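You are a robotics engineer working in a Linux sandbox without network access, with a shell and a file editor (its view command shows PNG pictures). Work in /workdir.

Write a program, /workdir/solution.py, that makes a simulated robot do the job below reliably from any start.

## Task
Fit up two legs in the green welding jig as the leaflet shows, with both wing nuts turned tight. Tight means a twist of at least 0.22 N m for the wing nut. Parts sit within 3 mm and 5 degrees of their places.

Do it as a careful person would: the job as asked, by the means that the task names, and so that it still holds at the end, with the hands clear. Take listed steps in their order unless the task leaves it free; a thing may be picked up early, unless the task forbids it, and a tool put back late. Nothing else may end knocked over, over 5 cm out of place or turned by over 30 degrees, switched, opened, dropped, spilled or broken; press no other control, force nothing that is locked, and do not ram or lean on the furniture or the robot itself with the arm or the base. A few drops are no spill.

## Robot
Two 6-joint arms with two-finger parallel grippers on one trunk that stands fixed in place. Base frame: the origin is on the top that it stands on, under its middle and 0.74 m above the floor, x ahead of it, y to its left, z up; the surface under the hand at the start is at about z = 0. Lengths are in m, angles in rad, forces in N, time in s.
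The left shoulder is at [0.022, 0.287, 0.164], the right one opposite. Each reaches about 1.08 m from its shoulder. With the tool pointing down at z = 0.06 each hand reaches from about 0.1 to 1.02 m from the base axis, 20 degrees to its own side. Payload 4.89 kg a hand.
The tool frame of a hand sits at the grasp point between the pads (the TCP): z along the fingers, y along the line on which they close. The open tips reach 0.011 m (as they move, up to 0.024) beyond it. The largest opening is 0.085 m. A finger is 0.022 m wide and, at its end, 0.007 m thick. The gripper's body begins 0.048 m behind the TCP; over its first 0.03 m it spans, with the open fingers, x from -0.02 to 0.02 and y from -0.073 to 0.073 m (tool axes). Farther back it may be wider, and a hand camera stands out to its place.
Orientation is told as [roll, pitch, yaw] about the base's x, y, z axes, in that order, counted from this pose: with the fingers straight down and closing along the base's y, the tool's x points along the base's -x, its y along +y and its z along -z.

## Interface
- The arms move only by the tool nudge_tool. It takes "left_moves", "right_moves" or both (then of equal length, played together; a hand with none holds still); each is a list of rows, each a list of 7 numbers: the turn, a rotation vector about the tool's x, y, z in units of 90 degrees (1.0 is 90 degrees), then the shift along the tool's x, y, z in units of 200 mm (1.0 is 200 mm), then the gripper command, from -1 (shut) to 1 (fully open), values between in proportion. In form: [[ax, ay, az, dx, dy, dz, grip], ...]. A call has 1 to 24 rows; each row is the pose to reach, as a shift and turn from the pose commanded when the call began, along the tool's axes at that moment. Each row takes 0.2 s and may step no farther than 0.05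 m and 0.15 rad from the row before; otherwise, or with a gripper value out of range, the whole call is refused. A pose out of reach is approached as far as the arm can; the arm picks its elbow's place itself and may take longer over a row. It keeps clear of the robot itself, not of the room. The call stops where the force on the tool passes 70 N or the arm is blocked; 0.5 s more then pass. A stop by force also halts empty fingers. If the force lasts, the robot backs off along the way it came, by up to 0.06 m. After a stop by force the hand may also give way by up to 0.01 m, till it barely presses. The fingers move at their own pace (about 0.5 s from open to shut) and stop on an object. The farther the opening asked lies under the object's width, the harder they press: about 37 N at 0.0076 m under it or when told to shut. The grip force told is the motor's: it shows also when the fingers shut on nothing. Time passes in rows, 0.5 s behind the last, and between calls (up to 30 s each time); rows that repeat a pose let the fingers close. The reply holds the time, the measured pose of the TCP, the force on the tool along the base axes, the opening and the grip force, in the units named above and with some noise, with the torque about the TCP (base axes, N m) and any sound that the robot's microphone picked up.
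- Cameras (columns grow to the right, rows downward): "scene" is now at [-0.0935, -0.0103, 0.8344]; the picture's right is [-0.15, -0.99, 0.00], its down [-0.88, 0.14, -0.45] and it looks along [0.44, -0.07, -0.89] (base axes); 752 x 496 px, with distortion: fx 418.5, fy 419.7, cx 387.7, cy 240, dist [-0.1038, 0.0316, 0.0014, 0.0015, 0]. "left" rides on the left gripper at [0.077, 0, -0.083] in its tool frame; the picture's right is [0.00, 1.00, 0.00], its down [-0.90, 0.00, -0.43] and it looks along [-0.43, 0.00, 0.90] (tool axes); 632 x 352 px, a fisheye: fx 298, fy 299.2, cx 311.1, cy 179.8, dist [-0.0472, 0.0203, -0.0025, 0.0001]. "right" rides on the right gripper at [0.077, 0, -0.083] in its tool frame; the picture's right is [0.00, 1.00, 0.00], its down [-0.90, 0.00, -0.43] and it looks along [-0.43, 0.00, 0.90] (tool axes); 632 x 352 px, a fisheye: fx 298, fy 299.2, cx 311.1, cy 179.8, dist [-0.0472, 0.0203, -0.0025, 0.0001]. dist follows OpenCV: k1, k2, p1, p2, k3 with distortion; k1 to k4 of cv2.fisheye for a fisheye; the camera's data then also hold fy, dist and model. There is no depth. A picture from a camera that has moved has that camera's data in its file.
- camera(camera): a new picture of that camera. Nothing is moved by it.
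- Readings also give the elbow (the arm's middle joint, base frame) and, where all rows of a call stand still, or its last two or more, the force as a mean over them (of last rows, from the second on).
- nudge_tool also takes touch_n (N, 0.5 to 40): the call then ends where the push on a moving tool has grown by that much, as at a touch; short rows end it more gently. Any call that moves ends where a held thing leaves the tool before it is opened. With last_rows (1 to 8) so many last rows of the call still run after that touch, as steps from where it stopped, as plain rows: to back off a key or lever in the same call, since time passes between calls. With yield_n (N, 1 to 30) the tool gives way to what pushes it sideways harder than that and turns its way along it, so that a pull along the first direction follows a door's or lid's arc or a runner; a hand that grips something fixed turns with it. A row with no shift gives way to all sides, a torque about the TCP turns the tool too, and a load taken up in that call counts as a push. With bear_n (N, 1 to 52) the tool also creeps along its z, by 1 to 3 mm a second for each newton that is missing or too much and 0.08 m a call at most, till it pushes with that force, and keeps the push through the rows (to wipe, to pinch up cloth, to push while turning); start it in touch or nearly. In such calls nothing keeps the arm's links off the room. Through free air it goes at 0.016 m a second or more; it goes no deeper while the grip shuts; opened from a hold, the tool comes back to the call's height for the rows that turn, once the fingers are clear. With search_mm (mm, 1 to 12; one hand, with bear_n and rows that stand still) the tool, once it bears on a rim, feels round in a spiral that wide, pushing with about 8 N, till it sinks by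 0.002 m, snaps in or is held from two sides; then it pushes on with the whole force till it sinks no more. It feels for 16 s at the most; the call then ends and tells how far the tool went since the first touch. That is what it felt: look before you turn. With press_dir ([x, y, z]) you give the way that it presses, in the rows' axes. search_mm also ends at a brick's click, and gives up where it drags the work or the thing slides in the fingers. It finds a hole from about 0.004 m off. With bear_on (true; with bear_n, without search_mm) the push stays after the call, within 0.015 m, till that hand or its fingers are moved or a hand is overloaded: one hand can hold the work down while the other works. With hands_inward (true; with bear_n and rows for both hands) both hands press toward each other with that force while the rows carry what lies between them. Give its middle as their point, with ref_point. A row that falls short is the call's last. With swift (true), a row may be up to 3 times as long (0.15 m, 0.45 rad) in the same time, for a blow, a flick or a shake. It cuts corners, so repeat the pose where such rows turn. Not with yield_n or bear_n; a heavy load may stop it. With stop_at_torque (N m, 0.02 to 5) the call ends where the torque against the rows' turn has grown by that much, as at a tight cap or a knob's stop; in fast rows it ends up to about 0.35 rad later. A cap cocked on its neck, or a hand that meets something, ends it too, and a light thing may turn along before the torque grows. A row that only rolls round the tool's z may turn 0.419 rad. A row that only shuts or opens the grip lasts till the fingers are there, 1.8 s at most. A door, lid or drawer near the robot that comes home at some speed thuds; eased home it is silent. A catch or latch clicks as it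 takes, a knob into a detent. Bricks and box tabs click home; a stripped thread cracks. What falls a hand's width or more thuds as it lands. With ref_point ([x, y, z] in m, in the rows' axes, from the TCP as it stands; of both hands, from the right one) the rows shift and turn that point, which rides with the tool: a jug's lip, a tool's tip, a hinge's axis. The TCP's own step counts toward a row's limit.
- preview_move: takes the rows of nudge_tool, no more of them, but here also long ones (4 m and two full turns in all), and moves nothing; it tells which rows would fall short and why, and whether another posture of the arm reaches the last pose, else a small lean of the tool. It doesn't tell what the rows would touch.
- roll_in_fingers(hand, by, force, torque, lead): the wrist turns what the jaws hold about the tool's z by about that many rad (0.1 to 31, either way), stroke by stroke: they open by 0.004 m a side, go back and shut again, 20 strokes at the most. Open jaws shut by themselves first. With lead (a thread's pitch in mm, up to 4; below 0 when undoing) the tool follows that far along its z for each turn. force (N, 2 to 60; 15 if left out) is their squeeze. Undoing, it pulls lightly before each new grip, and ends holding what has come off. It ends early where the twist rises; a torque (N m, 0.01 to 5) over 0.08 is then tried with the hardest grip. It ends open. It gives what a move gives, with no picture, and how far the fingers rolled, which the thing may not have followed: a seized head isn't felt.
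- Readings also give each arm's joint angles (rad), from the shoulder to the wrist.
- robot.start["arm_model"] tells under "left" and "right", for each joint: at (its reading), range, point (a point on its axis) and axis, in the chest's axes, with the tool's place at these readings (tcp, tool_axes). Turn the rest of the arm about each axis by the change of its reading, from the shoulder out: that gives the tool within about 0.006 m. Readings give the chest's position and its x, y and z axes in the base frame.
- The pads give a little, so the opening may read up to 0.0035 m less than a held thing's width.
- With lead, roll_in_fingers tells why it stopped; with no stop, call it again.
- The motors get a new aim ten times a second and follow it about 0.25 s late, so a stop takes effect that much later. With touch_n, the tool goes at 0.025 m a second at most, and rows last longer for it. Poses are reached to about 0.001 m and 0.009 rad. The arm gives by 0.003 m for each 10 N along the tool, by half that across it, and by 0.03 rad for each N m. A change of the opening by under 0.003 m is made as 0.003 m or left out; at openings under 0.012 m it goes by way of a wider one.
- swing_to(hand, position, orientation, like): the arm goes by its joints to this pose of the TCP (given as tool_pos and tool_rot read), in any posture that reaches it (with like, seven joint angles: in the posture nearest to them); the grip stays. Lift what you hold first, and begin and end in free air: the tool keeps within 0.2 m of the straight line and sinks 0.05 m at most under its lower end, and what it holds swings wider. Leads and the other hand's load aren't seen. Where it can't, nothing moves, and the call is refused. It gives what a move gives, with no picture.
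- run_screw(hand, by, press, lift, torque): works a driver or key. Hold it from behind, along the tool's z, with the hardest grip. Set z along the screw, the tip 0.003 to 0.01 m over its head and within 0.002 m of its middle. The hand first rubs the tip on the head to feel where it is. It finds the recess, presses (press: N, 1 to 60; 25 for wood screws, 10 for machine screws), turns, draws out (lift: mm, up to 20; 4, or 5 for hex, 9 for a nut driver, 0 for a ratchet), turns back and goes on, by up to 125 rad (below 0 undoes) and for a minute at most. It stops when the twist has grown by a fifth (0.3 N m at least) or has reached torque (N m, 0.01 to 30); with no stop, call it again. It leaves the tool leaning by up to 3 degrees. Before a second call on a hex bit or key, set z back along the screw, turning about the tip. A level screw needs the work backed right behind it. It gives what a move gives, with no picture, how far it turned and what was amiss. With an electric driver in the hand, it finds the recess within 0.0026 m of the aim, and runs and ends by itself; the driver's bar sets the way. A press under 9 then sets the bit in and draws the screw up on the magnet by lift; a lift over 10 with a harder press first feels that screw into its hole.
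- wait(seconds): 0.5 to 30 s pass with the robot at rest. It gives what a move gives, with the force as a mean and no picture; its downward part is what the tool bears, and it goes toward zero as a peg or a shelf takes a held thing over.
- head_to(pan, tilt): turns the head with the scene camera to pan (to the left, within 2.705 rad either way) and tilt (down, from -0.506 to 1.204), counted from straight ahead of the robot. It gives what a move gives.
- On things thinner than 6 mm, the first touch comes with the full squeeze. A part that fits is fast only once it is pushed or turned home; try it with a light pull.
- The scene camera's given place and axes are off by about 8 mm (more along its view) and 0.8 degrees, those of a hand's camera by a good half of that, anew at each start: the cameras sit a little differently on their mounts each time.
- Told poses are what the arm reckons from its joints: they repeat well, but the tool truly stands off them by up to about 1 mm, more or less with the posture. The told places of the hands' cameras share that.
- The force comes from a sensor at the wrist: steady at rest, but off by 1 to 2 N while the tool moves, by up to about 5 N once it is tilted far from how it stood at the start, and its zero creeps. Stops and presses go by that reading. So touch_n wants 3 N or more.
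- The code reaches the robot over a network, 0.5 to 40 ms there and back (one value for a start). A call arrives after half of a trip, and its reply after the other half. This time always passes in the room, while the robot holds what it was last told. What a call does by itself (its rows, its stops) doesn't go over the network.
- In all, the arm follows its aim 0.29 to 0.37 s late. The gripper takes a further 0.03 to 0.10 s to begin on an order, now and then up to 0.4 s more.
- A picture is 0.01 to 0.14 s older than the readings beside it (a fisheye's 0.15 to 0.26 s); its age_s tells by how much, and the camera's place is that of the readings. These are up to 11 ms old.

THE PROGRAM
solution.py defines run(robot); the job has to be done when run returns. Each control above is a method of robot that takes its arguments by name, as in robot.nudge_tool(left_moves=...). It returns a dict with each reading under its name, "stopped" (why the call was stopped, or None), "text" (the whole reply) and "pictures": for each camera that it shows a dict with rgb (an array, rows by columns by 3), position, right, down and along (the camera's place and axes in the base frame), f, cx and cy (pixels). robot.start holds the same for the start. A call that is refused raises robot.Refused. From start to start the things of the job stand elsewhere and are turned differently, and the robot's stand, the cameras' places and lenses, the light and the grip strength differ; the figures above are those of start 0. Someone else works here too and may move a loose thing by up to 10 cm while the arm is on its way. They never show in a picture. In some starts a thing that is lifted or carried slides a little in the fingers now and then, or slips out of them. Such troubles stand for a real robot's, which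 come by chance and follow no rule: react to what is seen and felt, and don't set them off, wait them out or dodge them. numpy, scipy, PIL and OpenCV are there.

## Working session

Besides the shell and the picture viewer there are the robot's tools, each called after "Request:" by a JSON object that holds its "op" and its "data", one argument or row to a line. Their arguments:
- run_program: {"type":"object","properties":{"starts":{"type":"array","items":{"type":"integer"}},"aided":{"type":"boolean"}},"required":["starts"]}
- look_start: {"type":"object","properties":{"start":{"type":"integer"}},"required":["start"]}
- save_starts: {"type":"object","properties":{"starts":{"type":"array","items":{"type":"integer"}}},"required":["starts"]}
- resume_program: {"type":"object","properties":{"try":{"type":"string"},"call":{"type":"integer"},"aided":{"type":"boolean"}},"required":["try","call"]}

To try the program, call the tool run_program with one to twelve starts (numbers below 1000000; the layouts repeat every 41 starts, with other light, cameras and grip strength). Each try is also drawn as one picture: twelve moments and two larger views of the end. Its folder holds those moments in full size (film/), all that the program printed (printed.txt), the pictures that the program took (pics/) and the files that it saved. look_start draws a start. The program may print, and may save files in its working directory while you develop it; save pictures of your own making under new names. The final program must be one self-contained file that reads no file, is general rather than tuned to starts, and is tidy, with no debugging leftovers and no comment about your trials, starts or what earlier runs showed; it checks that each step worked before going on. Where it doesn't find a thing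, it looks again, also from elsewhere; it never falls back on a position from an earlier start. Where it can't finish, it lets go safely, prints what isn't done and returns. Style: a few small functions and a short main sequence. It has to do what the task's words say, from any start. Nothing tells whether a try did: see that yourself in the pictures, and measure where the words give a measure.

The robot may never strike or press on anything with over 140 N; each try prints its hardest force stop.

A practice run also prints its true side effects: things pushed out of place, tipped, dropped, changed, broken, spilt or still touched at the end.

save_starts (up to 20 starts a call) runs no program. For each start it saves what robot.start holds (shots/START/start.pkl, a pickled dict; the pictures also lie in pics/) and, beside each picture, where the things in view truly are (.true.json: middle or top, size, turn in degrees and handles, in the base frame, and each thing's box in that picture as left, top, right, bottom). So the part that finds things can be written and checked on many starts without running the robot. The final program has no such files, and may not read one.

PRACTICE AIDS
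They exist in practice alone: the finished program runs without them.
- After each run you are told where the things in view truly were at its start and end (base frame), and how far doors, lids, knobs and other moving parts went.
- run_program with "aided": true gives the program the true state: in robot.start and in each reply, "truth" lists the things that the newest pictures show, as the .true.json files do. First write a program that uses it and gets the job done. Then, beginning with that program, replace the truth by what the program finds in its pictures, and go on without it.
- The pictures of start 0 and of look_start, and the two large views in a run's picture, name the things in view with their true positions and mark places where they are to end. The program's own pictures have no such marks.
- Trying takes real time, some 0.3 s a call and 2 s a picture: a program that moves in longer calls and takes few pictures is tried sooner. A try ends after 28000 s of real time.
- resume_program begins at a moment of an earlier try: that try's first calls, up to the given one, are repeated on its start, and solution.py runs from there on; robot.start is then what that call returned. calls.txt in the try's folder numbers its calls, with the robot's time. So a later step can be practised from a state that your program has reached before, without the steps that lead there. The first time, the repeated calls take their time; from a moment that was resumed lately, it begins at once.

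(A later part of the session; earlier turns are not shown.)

View /workdir/tmp/a.png

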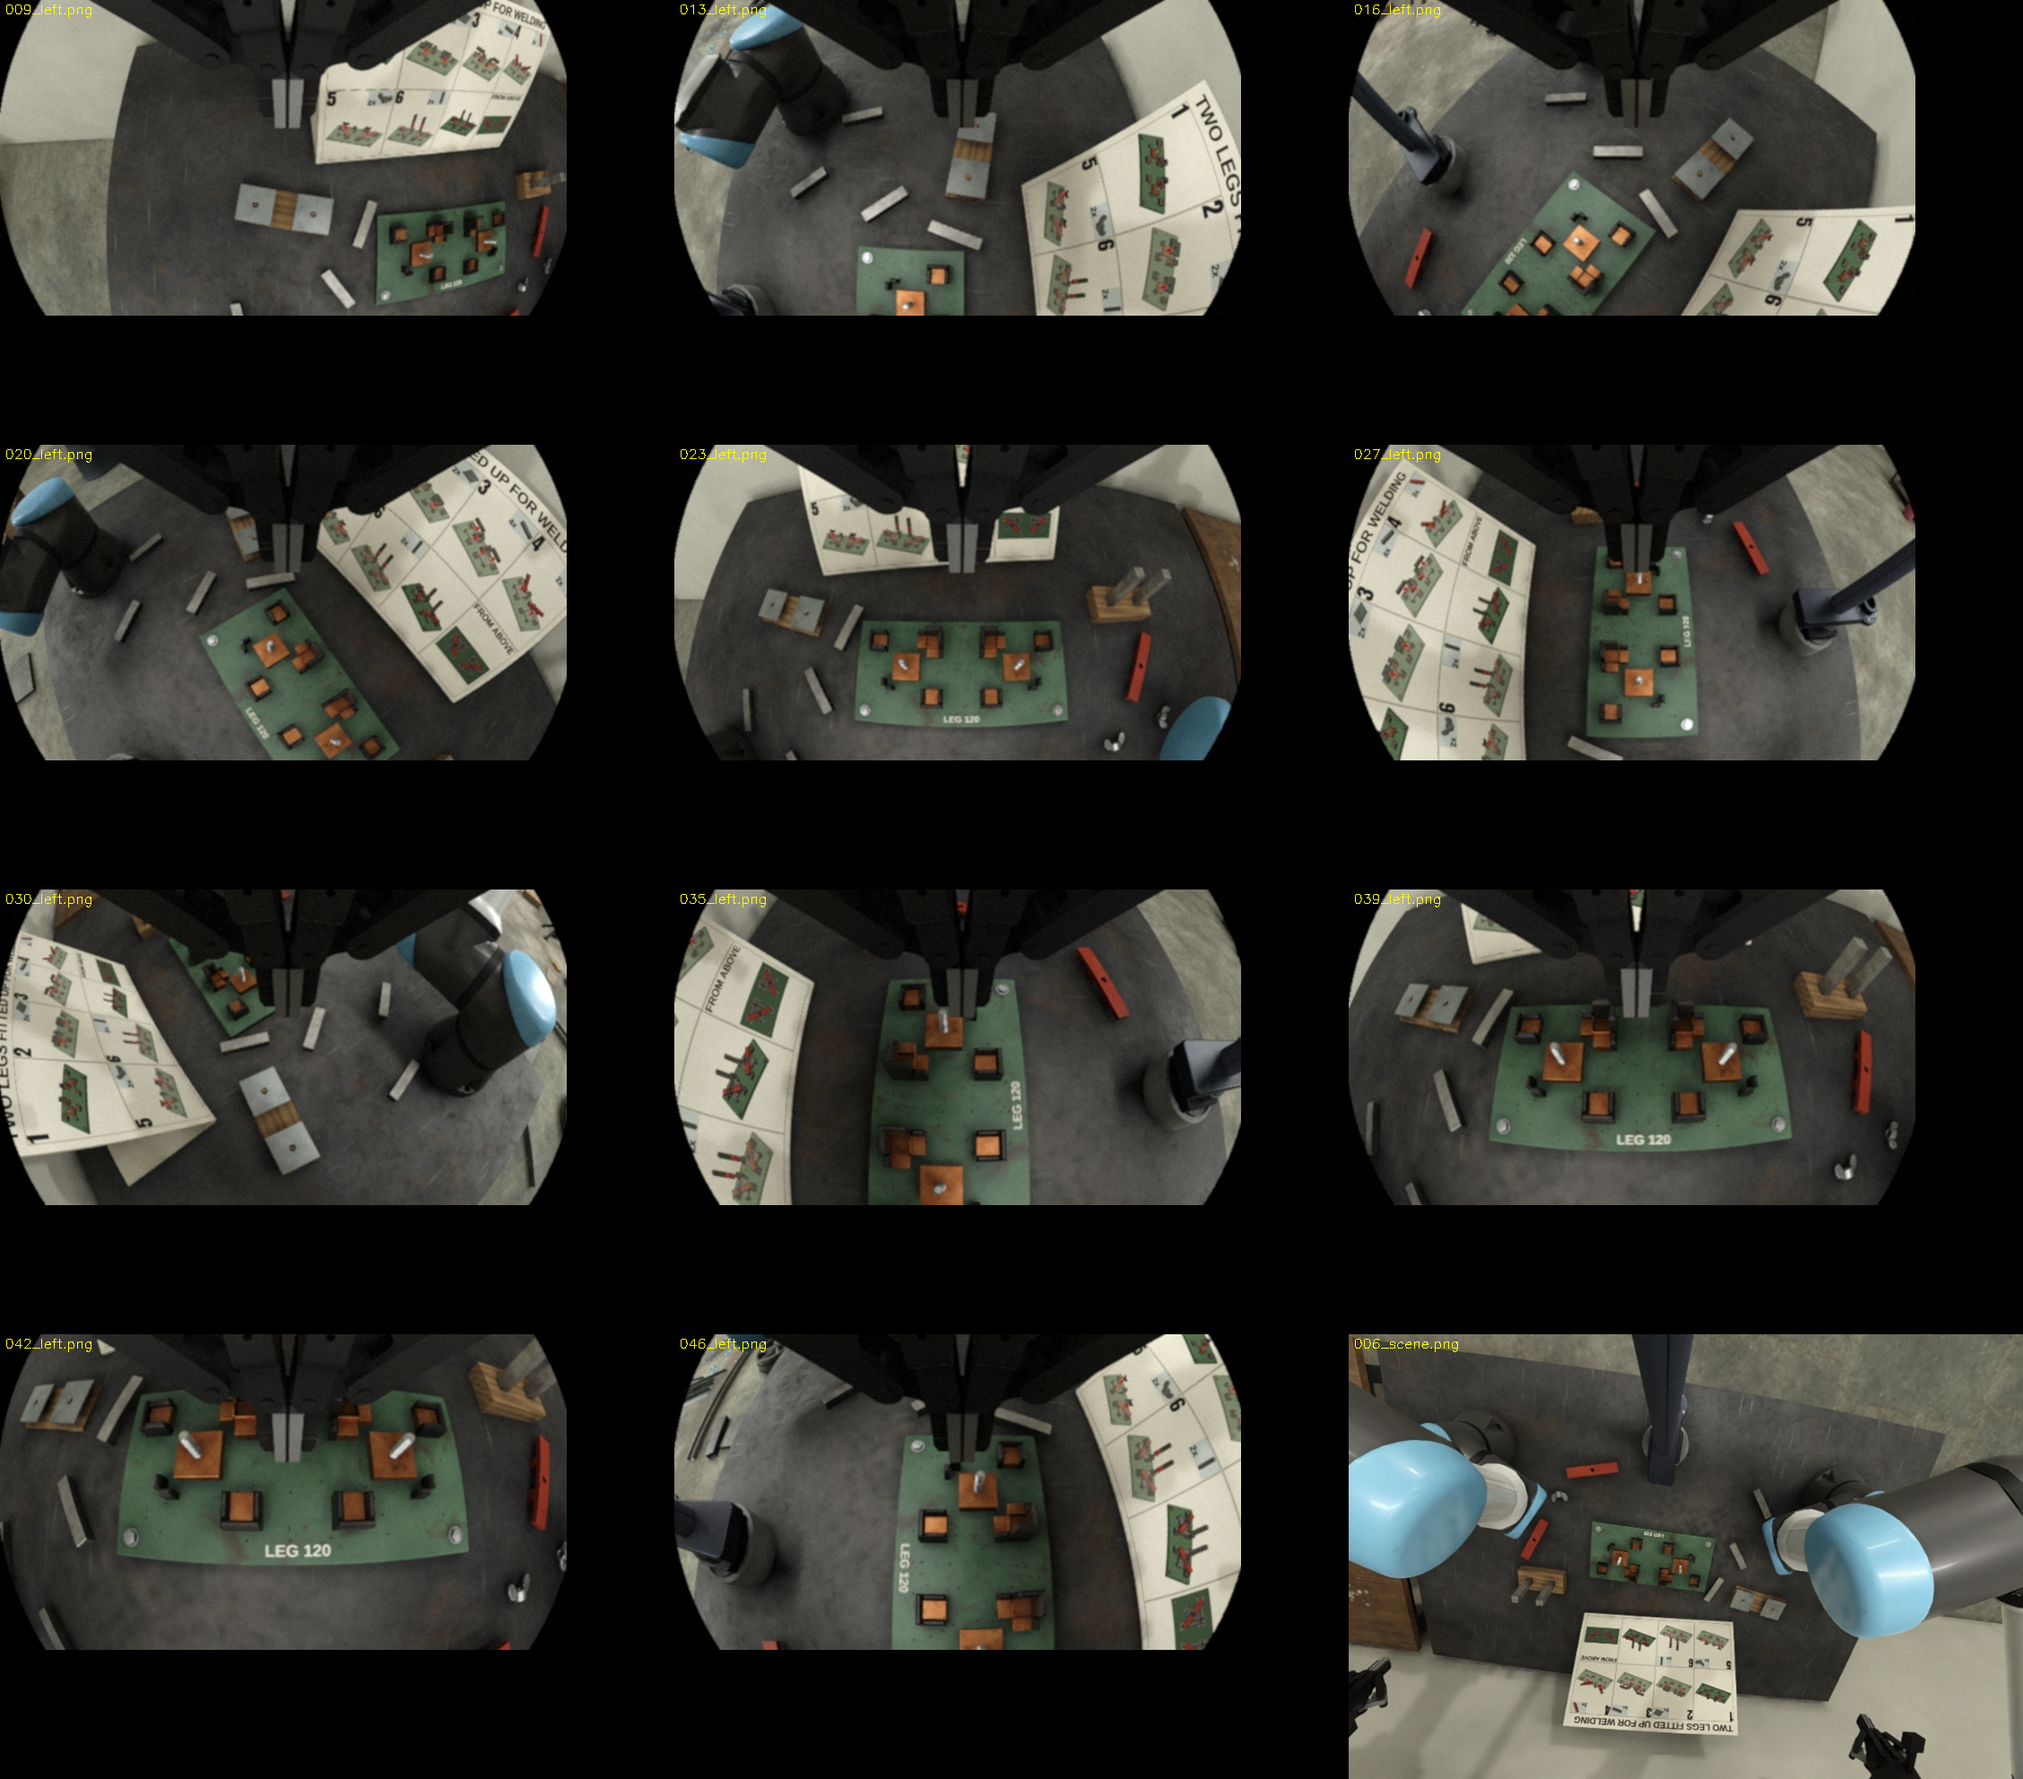

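```bash
cd /workdir && cat build.sh && for f in src/*.py; do echo "=== $f"; cat $f; done
```

```text
#!/bin/bash
cd /workdir; cat src/*.py $@ > solution.py; python3 -m py_compile solution.py && wc -l solution.py
=== src/a_geo.py
"""Fit up two legs in the welding jig: plates, short bars, bridges, wing nuts, long bars."""
import itertools
from dataclasses import dataclass

import cv2
import numpy as np
from numpy import pi
from numpy.linalg import inv, norm
from scipy.ndimage import map_coordinates
from scipy.optimize import least_squares
from scipy.spatial.transform import Rotation

MM = 0.001


class Trouble(Exception):
    """A step did not work out."""


# ---------------------------------------------------------------- poses (4 x 4 matrices)

def pose(x=0.0, y=0.0, z=0.0, rx=0.0, ry=0.0, rz=0.0):
    """A shift, and a turn given as a rotation vector."""
    T = np.eye(4)
    T[:3, :3], T[:3, 3] = Rotation.from_rotvec([rx, ry, rz]).as_matrix(), (x, y, z)
    return T


def vector(T):
    """The six numbers that pose() would make T from."""
    return np.r_[T[:3, 3], Rotation.from_matrix(T[:3, :3]).as_rotvec()]


def apply(T, points):
    return np.asarray(points) @ T[:3, :3].T + T[:3, 3]


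def heading(T):
    """Which way the frame's y axis points, as a turn about the vertical."""
    return np.arctan2(-T[0, 1], T[1, 1])


def apart(A, B):
    return norm(A[:2, 3] - B[:2, 3])


def raised(T, height):
    return pose(z=height) @ T


DOWN = pose(ry=pi)
=== src/b_vis.py


# ---------------------------------------------------------------- pictures

GREY, GREEN, RED, WARM = range(4)


class View:
    """A picture with its camera; `error` is how the camera truly sits on its mount."""

    def __init__(self, picture, error=np.eye(4)):
        self.told = pose(*picture["position"])
        axes = np.transpose([picture["right"], picture["down"], picture["along"]])
        self.told[:3, :3] = Rotation.from_matrix(axes).as_matrix()
        self.pose, self.lens = self.told @ error, picture
        r, g, b = cv2.split(cv2.GaussianBlur(picture["rgb"].astype(np.float32), (0, 0), 0.7))
        light = (r + g + b) / 3 + 25
        self.layers = [np.log(light), (g - (r + b) / 2) / light * 2, (r - g) / light, (r - b) / light]

    def pixels(self, points):
        """Columns and rows of points that are given in the camera's frame."""
        x, y, z = np.moveaxis(points, -1, 0)
        k = self.lens["dist"]
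        if self.lens["model"] == "fisheye":
            r = np.hypot(x, y) + 1e-9
            angle = np.minimum(np.arctan2(r, z), 1.4)
            scale = angle * np.polyval([*k[3::-1], 1], angle ** 2) / r
            u, v = x * scale, y * scale
        else:
            x, y = x / z, y / z
            r2 = x * x + y * y
            scale = np.polyval([k[4], k[1], k[0], 1], r2)
            u = x * scale + 2 * k[2] * x * y + k[3] * (r2 + 2 * x * x)
            v = y * scale + 2 * k[3] * x * y + k[2] * (r2 + 2 * y * y)
        return np.stack([u * self.lens["f"] + self.lens["cx"], v * self.lens["fy"] + self.lens["cy"]], -1)

    def shows(self, pixels):
        rows, columns = self.layers[0].shape
        inside = ((pixels > 3) & (pixels < (columns - 4, rows - 4))).all(-1)
        off_middle = norm(pixels - (self.lens["cx"], self.lens["cy"]), axis=-1)
        return inside & ((self.lens["model"] != "fisheye") | (off_middle < 305))

    def from_above(self, layer, xs, ys, height):
        """A layer as if seen from straight above, for things at this height, and where it is known."""
        x, y = np.meshgrid(xs, ys, indexing="ij")
        pixels = self.pixels(apply(inv(self.pose), np.stack([x, y, np.full_like(x, height)], -1)))
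        return cv2.remap(self.layers[layer], pixels.astype(np.float32), None, cv2.INTER_LINEAR), self.shows(pixels)


def outline(corners, layer, facing=0, spacing=3.0, sign=1, closed=True):
    """Edge points along a flat polygon (mm), as rows: point, way along, way out, layer, sign, facing.

    The layer is higher inside the polygon (lower with sign -1). With facing 1 a point counts only from
    a camera on the outer side of its edge, with -1 only from the inner side.
    """
    corners, rows = np.array(corners, float), []
    normal = np.cross(corners, np.roll(corners, -1, 0)).sum(0)
    for a, b in list(zip(corners, np.roll(corners, -1, 0)))[:None if closed else -1]:
        along, count = (b - a) / norm(b - a), max(1, round(norm(b - a) / spacing) - 1)
        out = np.cross(along, normal / norm(normal))
        rows += [[*(a + (b - a) * (k + 1) / (count + 1)) * MM, *along, *out, layer, sign, facing] for k in range(count)]
    return np.array(rows)


def rectangle(x0, x1, y0, y1, z):
    return [(x0, y0, z), (x1, y0, z), (x1, y1, z), (x0, y1, z)]


def circle(radius, z, x=0, y=0):
    return [(x + radius * np.cos(a), y + radius * np.sin(a), z) for a in np.arange(12) * pi / 6]


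def moved(T, edges):
    return np.c_[apply(T, edges[:, :3]), edges[:, 3:6] @ T[:3, :3].T, edges[:, 6:9] @ T[:3, :3].T, edges[:, 9:]]


def nearby_edges(view, edges, reach):
    """For model edges in the camera's frame: where the picture's edges lie, their normals and strengths."""
    points = edges[:, :3]
    at = view.pixels(points)
    along = view.pixels(points + edges[:, 3:6] * 1e-4) - at
    along /= norm(along, axis=1, keepdims=True) + 1e-12
    out = along[:, ::-1] * (1, -1)
    out *= np.sign(((view.pixels(points + edges[:, 6:9] * 1e-4) - at) * out).sum(1))[:, None]
    steps = np.arange(-reach - 1, reach + 1.1, 0.25)
    profile = np.zeros((len(edges), len(steps)))
    for layer, slide in itertools.product(np.unique(edges[:, 9]), (-1, 0, 1)):
        use = edges[:, 9] == layer
        spots = (at + slide * along)[use, None] + out[use, None] * steps[:, None]
        profile[use] += map_coordinates(view.layers[int(layer)], [spots[..., 1], spots[..., 0]], order=1) / 3
    drop = (profile[:, :-6] - profile[:, 6:]) * edges[:, 10:11]
    best = (drop * (1 - 0.5 * (steps[3:-3] / (reach + 1)) ** 2)).argmax(1)
    strength = drop[np.arange(len(edges)), best] * (best > 0) * (best < drop.shape[1] - 1)
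    counts = view.shows(at) & (edges[:, 11] * (points * edges[:, 6:9]).sum(1) <= 0)
    return counts, at + out * steps[best + 3, None], out, np.clip(strength / 0.08 - 0.3, 0, 1) * counts


def fit_edges(views, edges, place, spread, reaches=(6, 3, 2)):
    """Find the numbers n, each within about `spread` of 0, for which place(n, view) lays a model
    on the pictures' edges. Returns them with the share of the model that the pictures bear out."""
    def misses(n, found):
        return [((view.pixels(apply(place(n * spread, view), edges[:, :3])) - at) * out).sum(1) * weight
                for view, (_, at, out, weight) in zip(views, found)]

    def cost(n, found):
        miss = np.concatenate(misses(n, found))
        return np.r_[miss / (1 + (miss / (0.2 * reach)) ** 2) ** 0.4, n]

    n = np.zeros(len(spread))
    for reach in reaches:
        found = [nearby_edges(view, moved(place(n * spread, view), edges), reach) for view in views]
        n = least_squares(cost, n, args=(found,), max_nfev=12).x
    good = sum((f[3] * (abs(miss) < f[3])).sum() for f, miss in zip(found, misses(n, found)))
    return n * spread, good / max(sum(f[0].sum() for f in found), len(edges) / 3)


def refine(view, edges, T, spread, reaches=(6, 3, 2)):
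    """Adjust the pose T of a model to a picture, by about `spread` along and about its own axes."""
    n, support = fit_edges([view], edges, lambda n, v: inv(v.pose) @ T @ pose(*n), np.array(spread), reaches)
    return T @ pose(*n), support


def detect(view, edges, turns, area, cell=2 * MM, most=6):
    """The best matches of a model that rests on the table in area (x0, x1, y0, y1): [(score, pose)]."""
    margin = int(np.hypot(edges[:, 0], edges[:, 1]).max() / cell) + 2
    xs, ys = (np.arange(a - margin * cell, b + margin * cell, cell) for a, b in (area[:2], area[2:]))
    slopes, heights = {}, np.round(edges[:, 2], 3)
    for layer, height in set(zip(edges[:, 9], heights)):
        flat, known = view.from_above(int(layer), xs, ys, height)
        slope = np.stack([cv2.Sobel(flat, -1, 0, 1), cv2.Sobel(flat, -1, 1, 0)]) / 8
        slopes[layer, height] = slope / (norm(slope, axis=0) + 0.02) * cv2.erode(known.astype(np.uint8), None)
    rows, columns = len(xs) - 2 * margin, len(ys) - 2 * margin
    scores = np.zeros((len(turns), rows, columns), np.float32)
    for score, turn in zip(scores, turns):
        for edge, height in zip(moved(pose(rz=turn), edges), heights):
            i, j = margin + np.round(edge[:2] / cell).astype(int)
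            for slope, weight in zip(slopes[edge[9], height], -edge[6:8] * edge[10] / len(edges)):
                cv2.scaleAdd(slope[i:i + rows, j:j + columns], weight, score, score)
    best = scores.max(0)
    peaks = np.argwhere((best == cv2.dilate(best, np.ones((11, 11)))) & (best > 0.2))
    return sorted(((best[i, j], pose(xs[i + margin], ys[j + margin], rz=turns[scores[:, i, j].argmax()]))
                   for i, j in peaks), key=lambda match: -match[0])[:most]
=== src/c_arm.py


# ---------------------------------------------------------------- the arms

JOINT_LOW = np.array([-2.9, -1.6, 0.1, -1.1, 0.35, -2.98])
JOINT_HIGH = np.array([2.9, 1.9, 2.83, 4.7, 2.8, 2.98])
MAX_GAP = 0.0853


def finger_reach(gap):
    """How far the finger tips stand beyond the TCP at this opening."""
    return np.sqrt(0.0575 ** 2 - (gap / 2 - 0.00565) ** 2) - 0.033


def rod(a, b, radius, count):
    """Balls (x, y, z, radius) in a row from a to b."""
    return np.c_[np.linspace(a, b, count), np.full(count, radius)]


def hand_balls(gap):
    """The gripper with its camera, in the tool frame."""
    tip, balls = finger_reach(gap), []
    for side in (1, -1):
        for out, back, wide, radius in ((3.5, 3.5, 7.5, 3.5), (6.5, 13, 5, 6.5), (6.5, 26, 5, 6.5),
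                                        (8, 46, 11, 8), (22, 50, 8, 9)):
            y, z = side * (gap / 2 + out * MM), tip - back * MM
            balls.append(rod((-wide * MM, y, z), (wide * MM, y, z), radius * MM, 3))
        balls.append(rod((0, side * (gap / 2 + 0.026), tip - 0.062), (0, side * 0.053, -0.07), 0.018, 2))
    balls += [rod((0, -0.02, -0.07), (0, 0.02, -0.07), 0.025, 2), rod((0, 0, -0.115), (0, 0, -0.2), 0.042, 3),
              rod((-0.042, 0, -0.098), (0.08, 0, -0.096), 0.025, 4)]
    return np.vstack(balls)


def posture(side, T):
    """Joint angles and link balls of an arm (side 1 is left, -1 right) with its tool at T."""
    base, up = np.array([0.06, 0.42, 0.164]), np.array([0, 0, 1.0])
    mirror = np.array([1, side, 1])
    x, z = T[:3, 0] * mirror, T[:3, 2] * mirror
    wrist = T[:3, 3] * mirror - 0.242 * z
    dx, dy, _ = wrist - base
    swing = np.arctan2(dy, dx) + np.arcsin(min(1, 0.134 / np.hypot(dx, dy)))
    ahead, across = np.array([np.cos(swing), np.sin(swing), 0]), np.array([-np.sin(swing), np.cos(swing), 0])
    neck = np.cross(z, across) / (norm(np.cross(z, across)) + 1e-9)
    knuckle = wrist - 0.1 * neck + 0.134 * across
    out, high = (knuckle - base) @ ahead, (knuckle - base) @ up
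    bend = np.arccos(np.clip((out ** 2 + high ** 2 - 0.425 ** 2 - 0.392 ** 2) / (2 * 0.425 * 0.392), -1, 1))
    lean = np.arctan2(out, high) - np.arctan2(0.392 * np.sin(bend), 0.425 + 0.392 * np.cos(bend))
    joints = np.array([-swing, lean, bend, lean + bend - np.arctan2(-neck[2], neck @ ahead),
                       np.arccos(-z @ across), np.arctan2(x @ np.cross(z, neck), -x @ neck)])
    elbow = base + 0.425 * (np.sin(lean) * ahead + np.cos(lean) * up)
    balls = np.vstack([rod(base - 0.14 * up, base, 0.068, 3), rod(base - 0.08 * across, base - 0.15 * across, 0.062, 2),
                       rod(base - 0.138 * across, elbow - 0.138 * across, 0.058, 8), rod(elbow, knuckle, 0.052, 8),
                       rod(knuckle - 0.134 * across, wrist, 0.05, 2)])
    balls[:, 1] *= side
    return joints, balls


class Arm:
    """One arm: its readings, and straight moves of its tool."""

    def __init__(self, robot, name):
        self.robot, self.name, self.side = robot, name, 1 if name == "left" else -1
        self.opening, self.lens_error = MAX_GAP, None
        self.read(robot.start)
        self.aim = self.tool

    def read(self, reply):
        self.tool = pose(*reply[self.name + "_tool_pos"])
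        self.tool[:3, :3] = Rotation.from_euler("xyz", reply[self.name + "_tool_rot"]).as_matrix() @ DOWN[:3, :3]
        self.gap, self.force = reply[self.name + "_finger_gap"], np.array(reply[self.name + "_force"])
        self.torque, self.stopped = np.array(reply[self.name + "_wrist_torque"]), reply["stopped"]

    def rows(self, poses):
        steps = [vector(inv(self.aim) @ T) for T in poses]
        grip = float(np.clip(2 * self.opening / MAX_GAP - 1, -1, 1))
        return {self.name + "_moves": [[*(s[3:] / (pi / 2)), *(s[:3] / 0.2), grip] for s in steps]}

    def follow(self, poses, **options):
        """Go through closely spaced poses; True if the last was reached."""
        while poses:
            count = 24
            while count > 1 and any(norm(vector(inv(self.aim) @ T)[3:]) > 2.6 for T in poses[:count]):
                count -= 1
            part, poses = poses[:count], poses[count:]
            self.read(self.robot.nudge_tool(**self.rows(part), **options))
            miss = vector(inv(part[-1]) @ self.tool)
            if self.stopped or norm(miss[:3]) > 4 * MM or norm(miss[3:]) > 0.04:
                self.aim = self.tool
                return False
            self.aim = part[-1] @ pose(*miss * (0.3 if norm(miss[:3]) < 1.2 * MM else 0.8))
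        return True

    def move(self, goal, step=0.03, spin=0.12, **options):
        return self.follow(between(self.aim, goal, step, spin), **options)

    def grip(self, opening):
        self.opening = opening
        self.read(self.robot.nudge_tool(**self.rows([self.aim] * 2)))

    def rest(self, seconds=0.5):
        self.read(self.robot.wait(seconds=seconds))


def between(A, B, step=0.03, spin=0.12):
    """Poses along the straight line from A to B, without A."""
    way = vector(inv(A) @ B)
    count = int(max(norm(way[:3]) / step, norm(way[3:]) / spin)) + 1
    return [A @ pose(*way * k / count) for k in range(1, count + 1)]
=== src/d_model.py


# ---------------------------------------------------------------- the jig and its parts

def jig_edges():
    edges = [outline(rectangle(-77.3, 77.3, -154.8, 154.8, 12), GREEN, -1, 8)]
    for s in (1, -1):
        edges += [outline(rectangle(-13.5, 24.5, 58 * s, 96 * s, 24), RED, -1, 4),
                  outline(rectangle(-45, -25.5, 31.8 * s, 48.3 * s, 24), RED, 0, 5),
                  outline(rectangle(34.4, 50.7, 107.6 * s, 127 * s, 24), RED, 0, 5)]
    return np.vstack(edges)


JIG_EDGES = jig_edges()
```

```bash
cd /workdir && cat dev/base.py dev/e2.py tmp/calib.py tmp/vis.py tmp/mont.py; ls runs tmp
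```

```text
import pickle, functools
np.set_printoptions(precision=4,suppress=True,linewidth=170)
LOG=open('dev.txt','w')
def dbg(*a): print(*a,file=LOG,flush=True)
class Spy:
    def __init__(s,r): s.r=r; s.start=r.start; s.Refused=r.Refused; s.truth=r.start.get('truth'); s.n=0; s.last=r.start
    def __getattr__(s,name):
        def call(**kw):
            rep=getattr(s.r,name)(**kw); s.n+=1
            if rep.get('truth'): s.truth=rep['truth']
            if 't' in rep:
                s.last=rep
                side='left' if 'left_moves' in kw or kw.get('hand')=='left' else 'right' if 'right_moves' in kw or kw.get('hand')=='right' else getattr(s,'side','left')
                s.side=side
                extra=[l for l in rep['text'].split('\n') if not l.startswith(('t:','left_','right_','chest','head pan','left joints','right joints'))]
                dbg(f"#{s.n} t{rep['t']} {name[:5]} {side[0]}",len(kw.get(side+'_moves',[])),{k:v for k,v in kw.items() if 'moves' not in k} or '',rep[side+'_tool_pos'],rep[side+'_tool_rot'],'F',rep[side+'_force'],'T',rep[side+'_wrist_torque'],'gap',rep[side+'_finger_gap'],rep[side+'_grasp_force'],*extra)
            elif name=='preview_move': dbg(f'#{s.n} preview',rep['text'][:160])
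            else: dbg(f'#{s.n}',name,kw)
            return rep
        return call
    def things(s,name): return [t for t in s.truth if t['name']==name]
def run(robot):
    robot=Spy(robot)
    arms=[Arm(robot,'left'),Arm(robot,'right')]
    log=[]
    def shot(a,tag):
        a.rest(); p=robot.camera(camera=a.name)['pictures'][a.name]; log.append((tag,a.name,a.tool,a.gap,p))
    def swing(a,goal):
        q0,q1=posture(a.side,a.aim)[0][5],posture(a.side,goal)[0][5]
        mid=pose(*(a.aim[:3,3]+goal[:3,3])/2)@DOWN
        mid=mid@pose(rz=-a.side*((q0+q1)/2-posture(a.side,mid)[0][5]))
        a.follow(between(a.aim,mid)+between(mid,goal))
    for a in arms:
        a.move(raised(a.aim,.37-a.aim[2,3])); a.opening=0; a.move(pose(.42,.47*a.side,.37)@DOWN)
    log.append(('scene','scene',None,0,robot.camera(camera='scene')['pictures']['scene']))
    m=detect(View(log[-1][-1]),JIG_EDGES[::2],np.radians(np.arange(-40,41,4)),(.2,.5,-.2,.2),4*MM); dbg([(s,vector(T)) for s,T in m])
    jig=m[0][1]
    for a in arms:
        s=a.side
        for x,y,z,yaw,pitch in [(.42,.3,.33,0,.2),(.36,.2,.3,1.57,0),(.33,.15,.3,2.2,0.0),(.3,.05,.3,1.0,.0),(.3,.0,.3,0,0),(.3,0.05,.3,-1.57,0),(.36,.3,.3,-2.2,0)]:
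            swing(a,pose(x,y*s,z,rz=yaw*s)@pose(ry=pitch)@DOWN); shot(a,'survey')
        swing(a,jig@pose(0,.02*s,.3,rz=-1.57*s)@DOWN)
        for x,y,z,yaw,pitch in [(0,-.03,.18,-1.57,0),(0.0,0,.17,0,0),(0.0,0,.11,0,0.2),(0,.03,.18,1.57,0)]:
            swing(a,jig@pose(x,y*s,z,rz=yaw*s)@pose(ry=pitch)@DOWN); shot(a,'jig')
        a.move(raised(a.aim,.15)); swing(a,pose(.42,.47*s,.37)@DOWN)
    pickle.dump((log,jig,robot.start['truth']),open('log.pkl','wb'))
import sys,time,os,glob; sys.path.insert(0,'/workdir'); os.chdir('/workdir/tmp')
from solution import *
out={}
for f in sorted(glob.glob('../runs/009_start*/log.pkl')):
    log,jig,truth=pickle.load(open(f,'rb'))
    for side in('left','right'):
        t=time.time()
        views=[View(l[4]) for l in log if l[0]=='jig' and l[1]==side]
        v=views[1]; m=detect(v,JIG_EDGES[::2],heading(jig)+np.radians(np.arange(-4,5,1)),(jig[0,3]-.03,jig[0,3]+.03,jig[1,3]-.03,jig[1,3]+.03),1*MM)
        J=m[0][1]
        place=lambda n,v: inv(v.told@pose(*n[:6]))@J@pose(n[6],n[7],rz=n[8])
        n,sup=fit_edges(views,JIG_EDGES,place,np.array([.003]*3+[.008]*3+[.005,.005,.02]),(12,6,3,2))
        Jf=J@pose(n[6],n[7],rz=n[8]); E=pose(*n[:6])
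        per=[vector(inv(Jf)@refine(View(v.lens,E),JIG_EDGES,Jf,[.002]*3+[1e-4,1e-4,.01],(3,2))[0])[:3]*1000 for v in views]
        print(f[8:19],side,(n[:6]*1000).round(1),(vector(Jf)[[0,1,5]]*1000).round(1),round(sup,2),np.abs(per).max(0).round(2),round(time.time()-t,1))
        out[f,side]=(E,Jf)
pickle.dump(out,open('calib.pkl','wb'))
import numpy as np, cv2, json, pickle
from scipy.spatial.transform import Rotation as Rot
class Cam:
    def __init__(s,pic,fix=np.zeros(6)):
        s.pic=pic; s.rgb=pic['rgb']
        R=np.array([pic['right'],pic['down'],pic['along']]).T
        u,_,vt=np.linalg.svd(R); R=u@vt
        s.p=np.array(pic['position'])+R@fix[:3]; s.R=R@Rot.from_rotvec(fix[3:6]).as_matrix()
        s.f=np.array([pic['f'],pic['fy']]); s.c=np.array([pic['cx'],pic['cy']]); s.k=pic['dist']; s.fish=pic['model']=='fisheye'
        if len(fix)>6: s.f=s.f*(1+fix[6]); s.c=s.c+fix[7:9]
    def proj(s,P):
        q=(np.asarray(P)-s.p)@s.R; k=s.k
        if s.fish:
            r=np.hypot(q[...,0],q[...,1])+1e-12; t=np.arctan2(r,q[...,2]); t2=t*t
            d=t*(1+t2*(k[0]+t2*(k[1]+t2*(k[2]+t2*k[3]))))
            return q[...,:2]*(d/r)[...,None]*s.f+s.c
        x,y=q[...,0]/q[...,2],q[...,1]/q[...,2]; r2=x*x+y*y; g=1+r2*(k[0]+r2*(k[1]+r2*k[4]))
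        return np.stack([x*g+2*k[2]*x*y+k[3]*(r2+2*x*x),y*g+k[2]*(r2+2*y*y)+2*k[3]*x*y],-1)*s.f+s.c
    def ray(s,uv):
        K=np.array([[s.f[0],0,s.c[0]],[0,s.f[1],s.c[1]],[0,0,1]]); uv=np.array(uv,float).reshape(-1,1,2)
        q=(cv2.fisheye.undistortPoints(uv,K,np.array(s.k)) if s.fish else cv2.undistortPoints(uv,K,np.array(s.k))).reshape(-1,2)
        d=np.c_[q,np.ones(len(q))]@s.R.T; return d/np.linalg.norm(d,axis=1)[:,None]
    def ortho(s,c,z,half=(0.1,0.18),res=0.00025,yaw=0):
        a=np.arange(half[0],-half[0],-res); b=np.arange(half[1],-half[1],-res)
        A,B=np.meshgrid(a,b,indexing='ij'); co,si=np.cos(yaw),np.sin(yaw)
        uv=s.proj(np.stack([c[0]+co*A-si*B,c[1]+si*A+co*B,A*0+z],-1)).astype(np.float32)
        return cv2.remap(s.rgb,uv[...,0],uv[...,1],cv2.INTER_CUBIC)
def load(path):
    d=json.load(open(path[:-4]+'.json')); d['rgb']=cv2.imread(path)[:,:,::-1].copy(); return d
def save(name,im): cv2.imwrite(name,np.ascontiguousarray(im[:,:,::-1]))
def plane(cam,o,U,V,ur,vr,res=0.0001,gain=1.0,grid=5):
    "rectify onto the plane o+u*U+v*V (mm ranges), v up, with a grid of dots"
    u=np.arange(ur[0]/1000,ur[1]/1000,res); v=np.arange(vr[1]/1000,vr[0]/1000,-res)
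    uv=cam.proj(np.array(o)+u[None,:,None]*np.array(U)+v[:,None,None]*np.array(V)).astype(np.float32)
    im=cv2.remap(cam.rgb,uv[...,0],uv[...,1],cv2.INTER_CUBIC)
    im=(255*(im/255.)**(1/gain)).astype(np.uint8)
    for a in range(int(np.ceil(ur[0]/grid))*grid,ur[1],grid):
        for b in range(int(np.ceil(vr[0]/grid))*grid,vr[1],grid):
            cv2.circle(im,(int((a-ur[0])/1000/res),int((vr[1]-b)/1000/res)),1,(0,255,255),-1)
        if a%10==0: cv2.putText(im,str(a),(int((a-ur[0])/1000/res)-8,12),0,0.4,(255,255,0),1)
    for b in range(int(np.ceil(vr[0]/10))*10,vr[1],10): cv2.putText(im,str(b),(0,int((vr[1]-b)/1000/res)+4),0,0.4,(255,255,0),1)
    return im
def tile(ims,cols):
    h=max(i.shape[0] for i in ims);w=max(i.shape[1] for i in ims)
    ims=[np.pad(i,((0,h-i.shape[0]),(0,w-i.shape[1]),(0,0))) for i in ims]
    while len(ims)%cols: ims.append(ims[0]*0)
    return np.vstack([np.hstack(ims[k:k+cols]) for k in range(0,len(ims),cols)])
import sys,cv2,numpy as np
def mont(out,files,cols=2,scale=1.0,flip=False):
    ims=[]
    for f in files:
        im=cv2.imread(f)
        if flip: im=im[::-1,::-1].copy()
        im=cv2.resize(im,None,fx=scale,fy=scale,interpolation=cv2.INTER_CUBIC if scale>1 else cv2.INTER_AREA)
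        cv2.putText(im,f.split('/')[-1],(5,15),0,0.5,(0,255,255),1); ims.append(im)
    h=max(i.shape[0] for i in ims);w=max(i.shape[1] for i in ims)
    ims=[np.pad(i,((0,h-i.shape[0]),(0,w-i.shape[1]),(0,0))) for i in ims]
    while len(ims)%cols: ims.append(ims[0]*0)
    cv2.imwrite(out,np.vstack([np.hstack(ims[k:k+cols]) for k in range(0,len(ims),cols)]))
if __name__=='__main__':
    mont(sys.argv[1],sys.argv[5:],int(sys.argv[2]),float(sys.argv[3]),sys.argv[4]=='1')
runs:
002_start1
005_start0
006_start0
007_start0
008_start0
009_start1
009_start12
009_start16
009_start27
009_start5
009_start6
009_start7
009_start9

tmp:
a.png
b.png
ba.py
calib.pkl
calib.py
cams0.pkl
dev.txt
fix0.npy
lay.py
meas.py
mont.py
sc0.png
sc1.png
sc2.png
sc3.png
sc4.png
sc5.png
sc6.png
survey.py
vis.py
```

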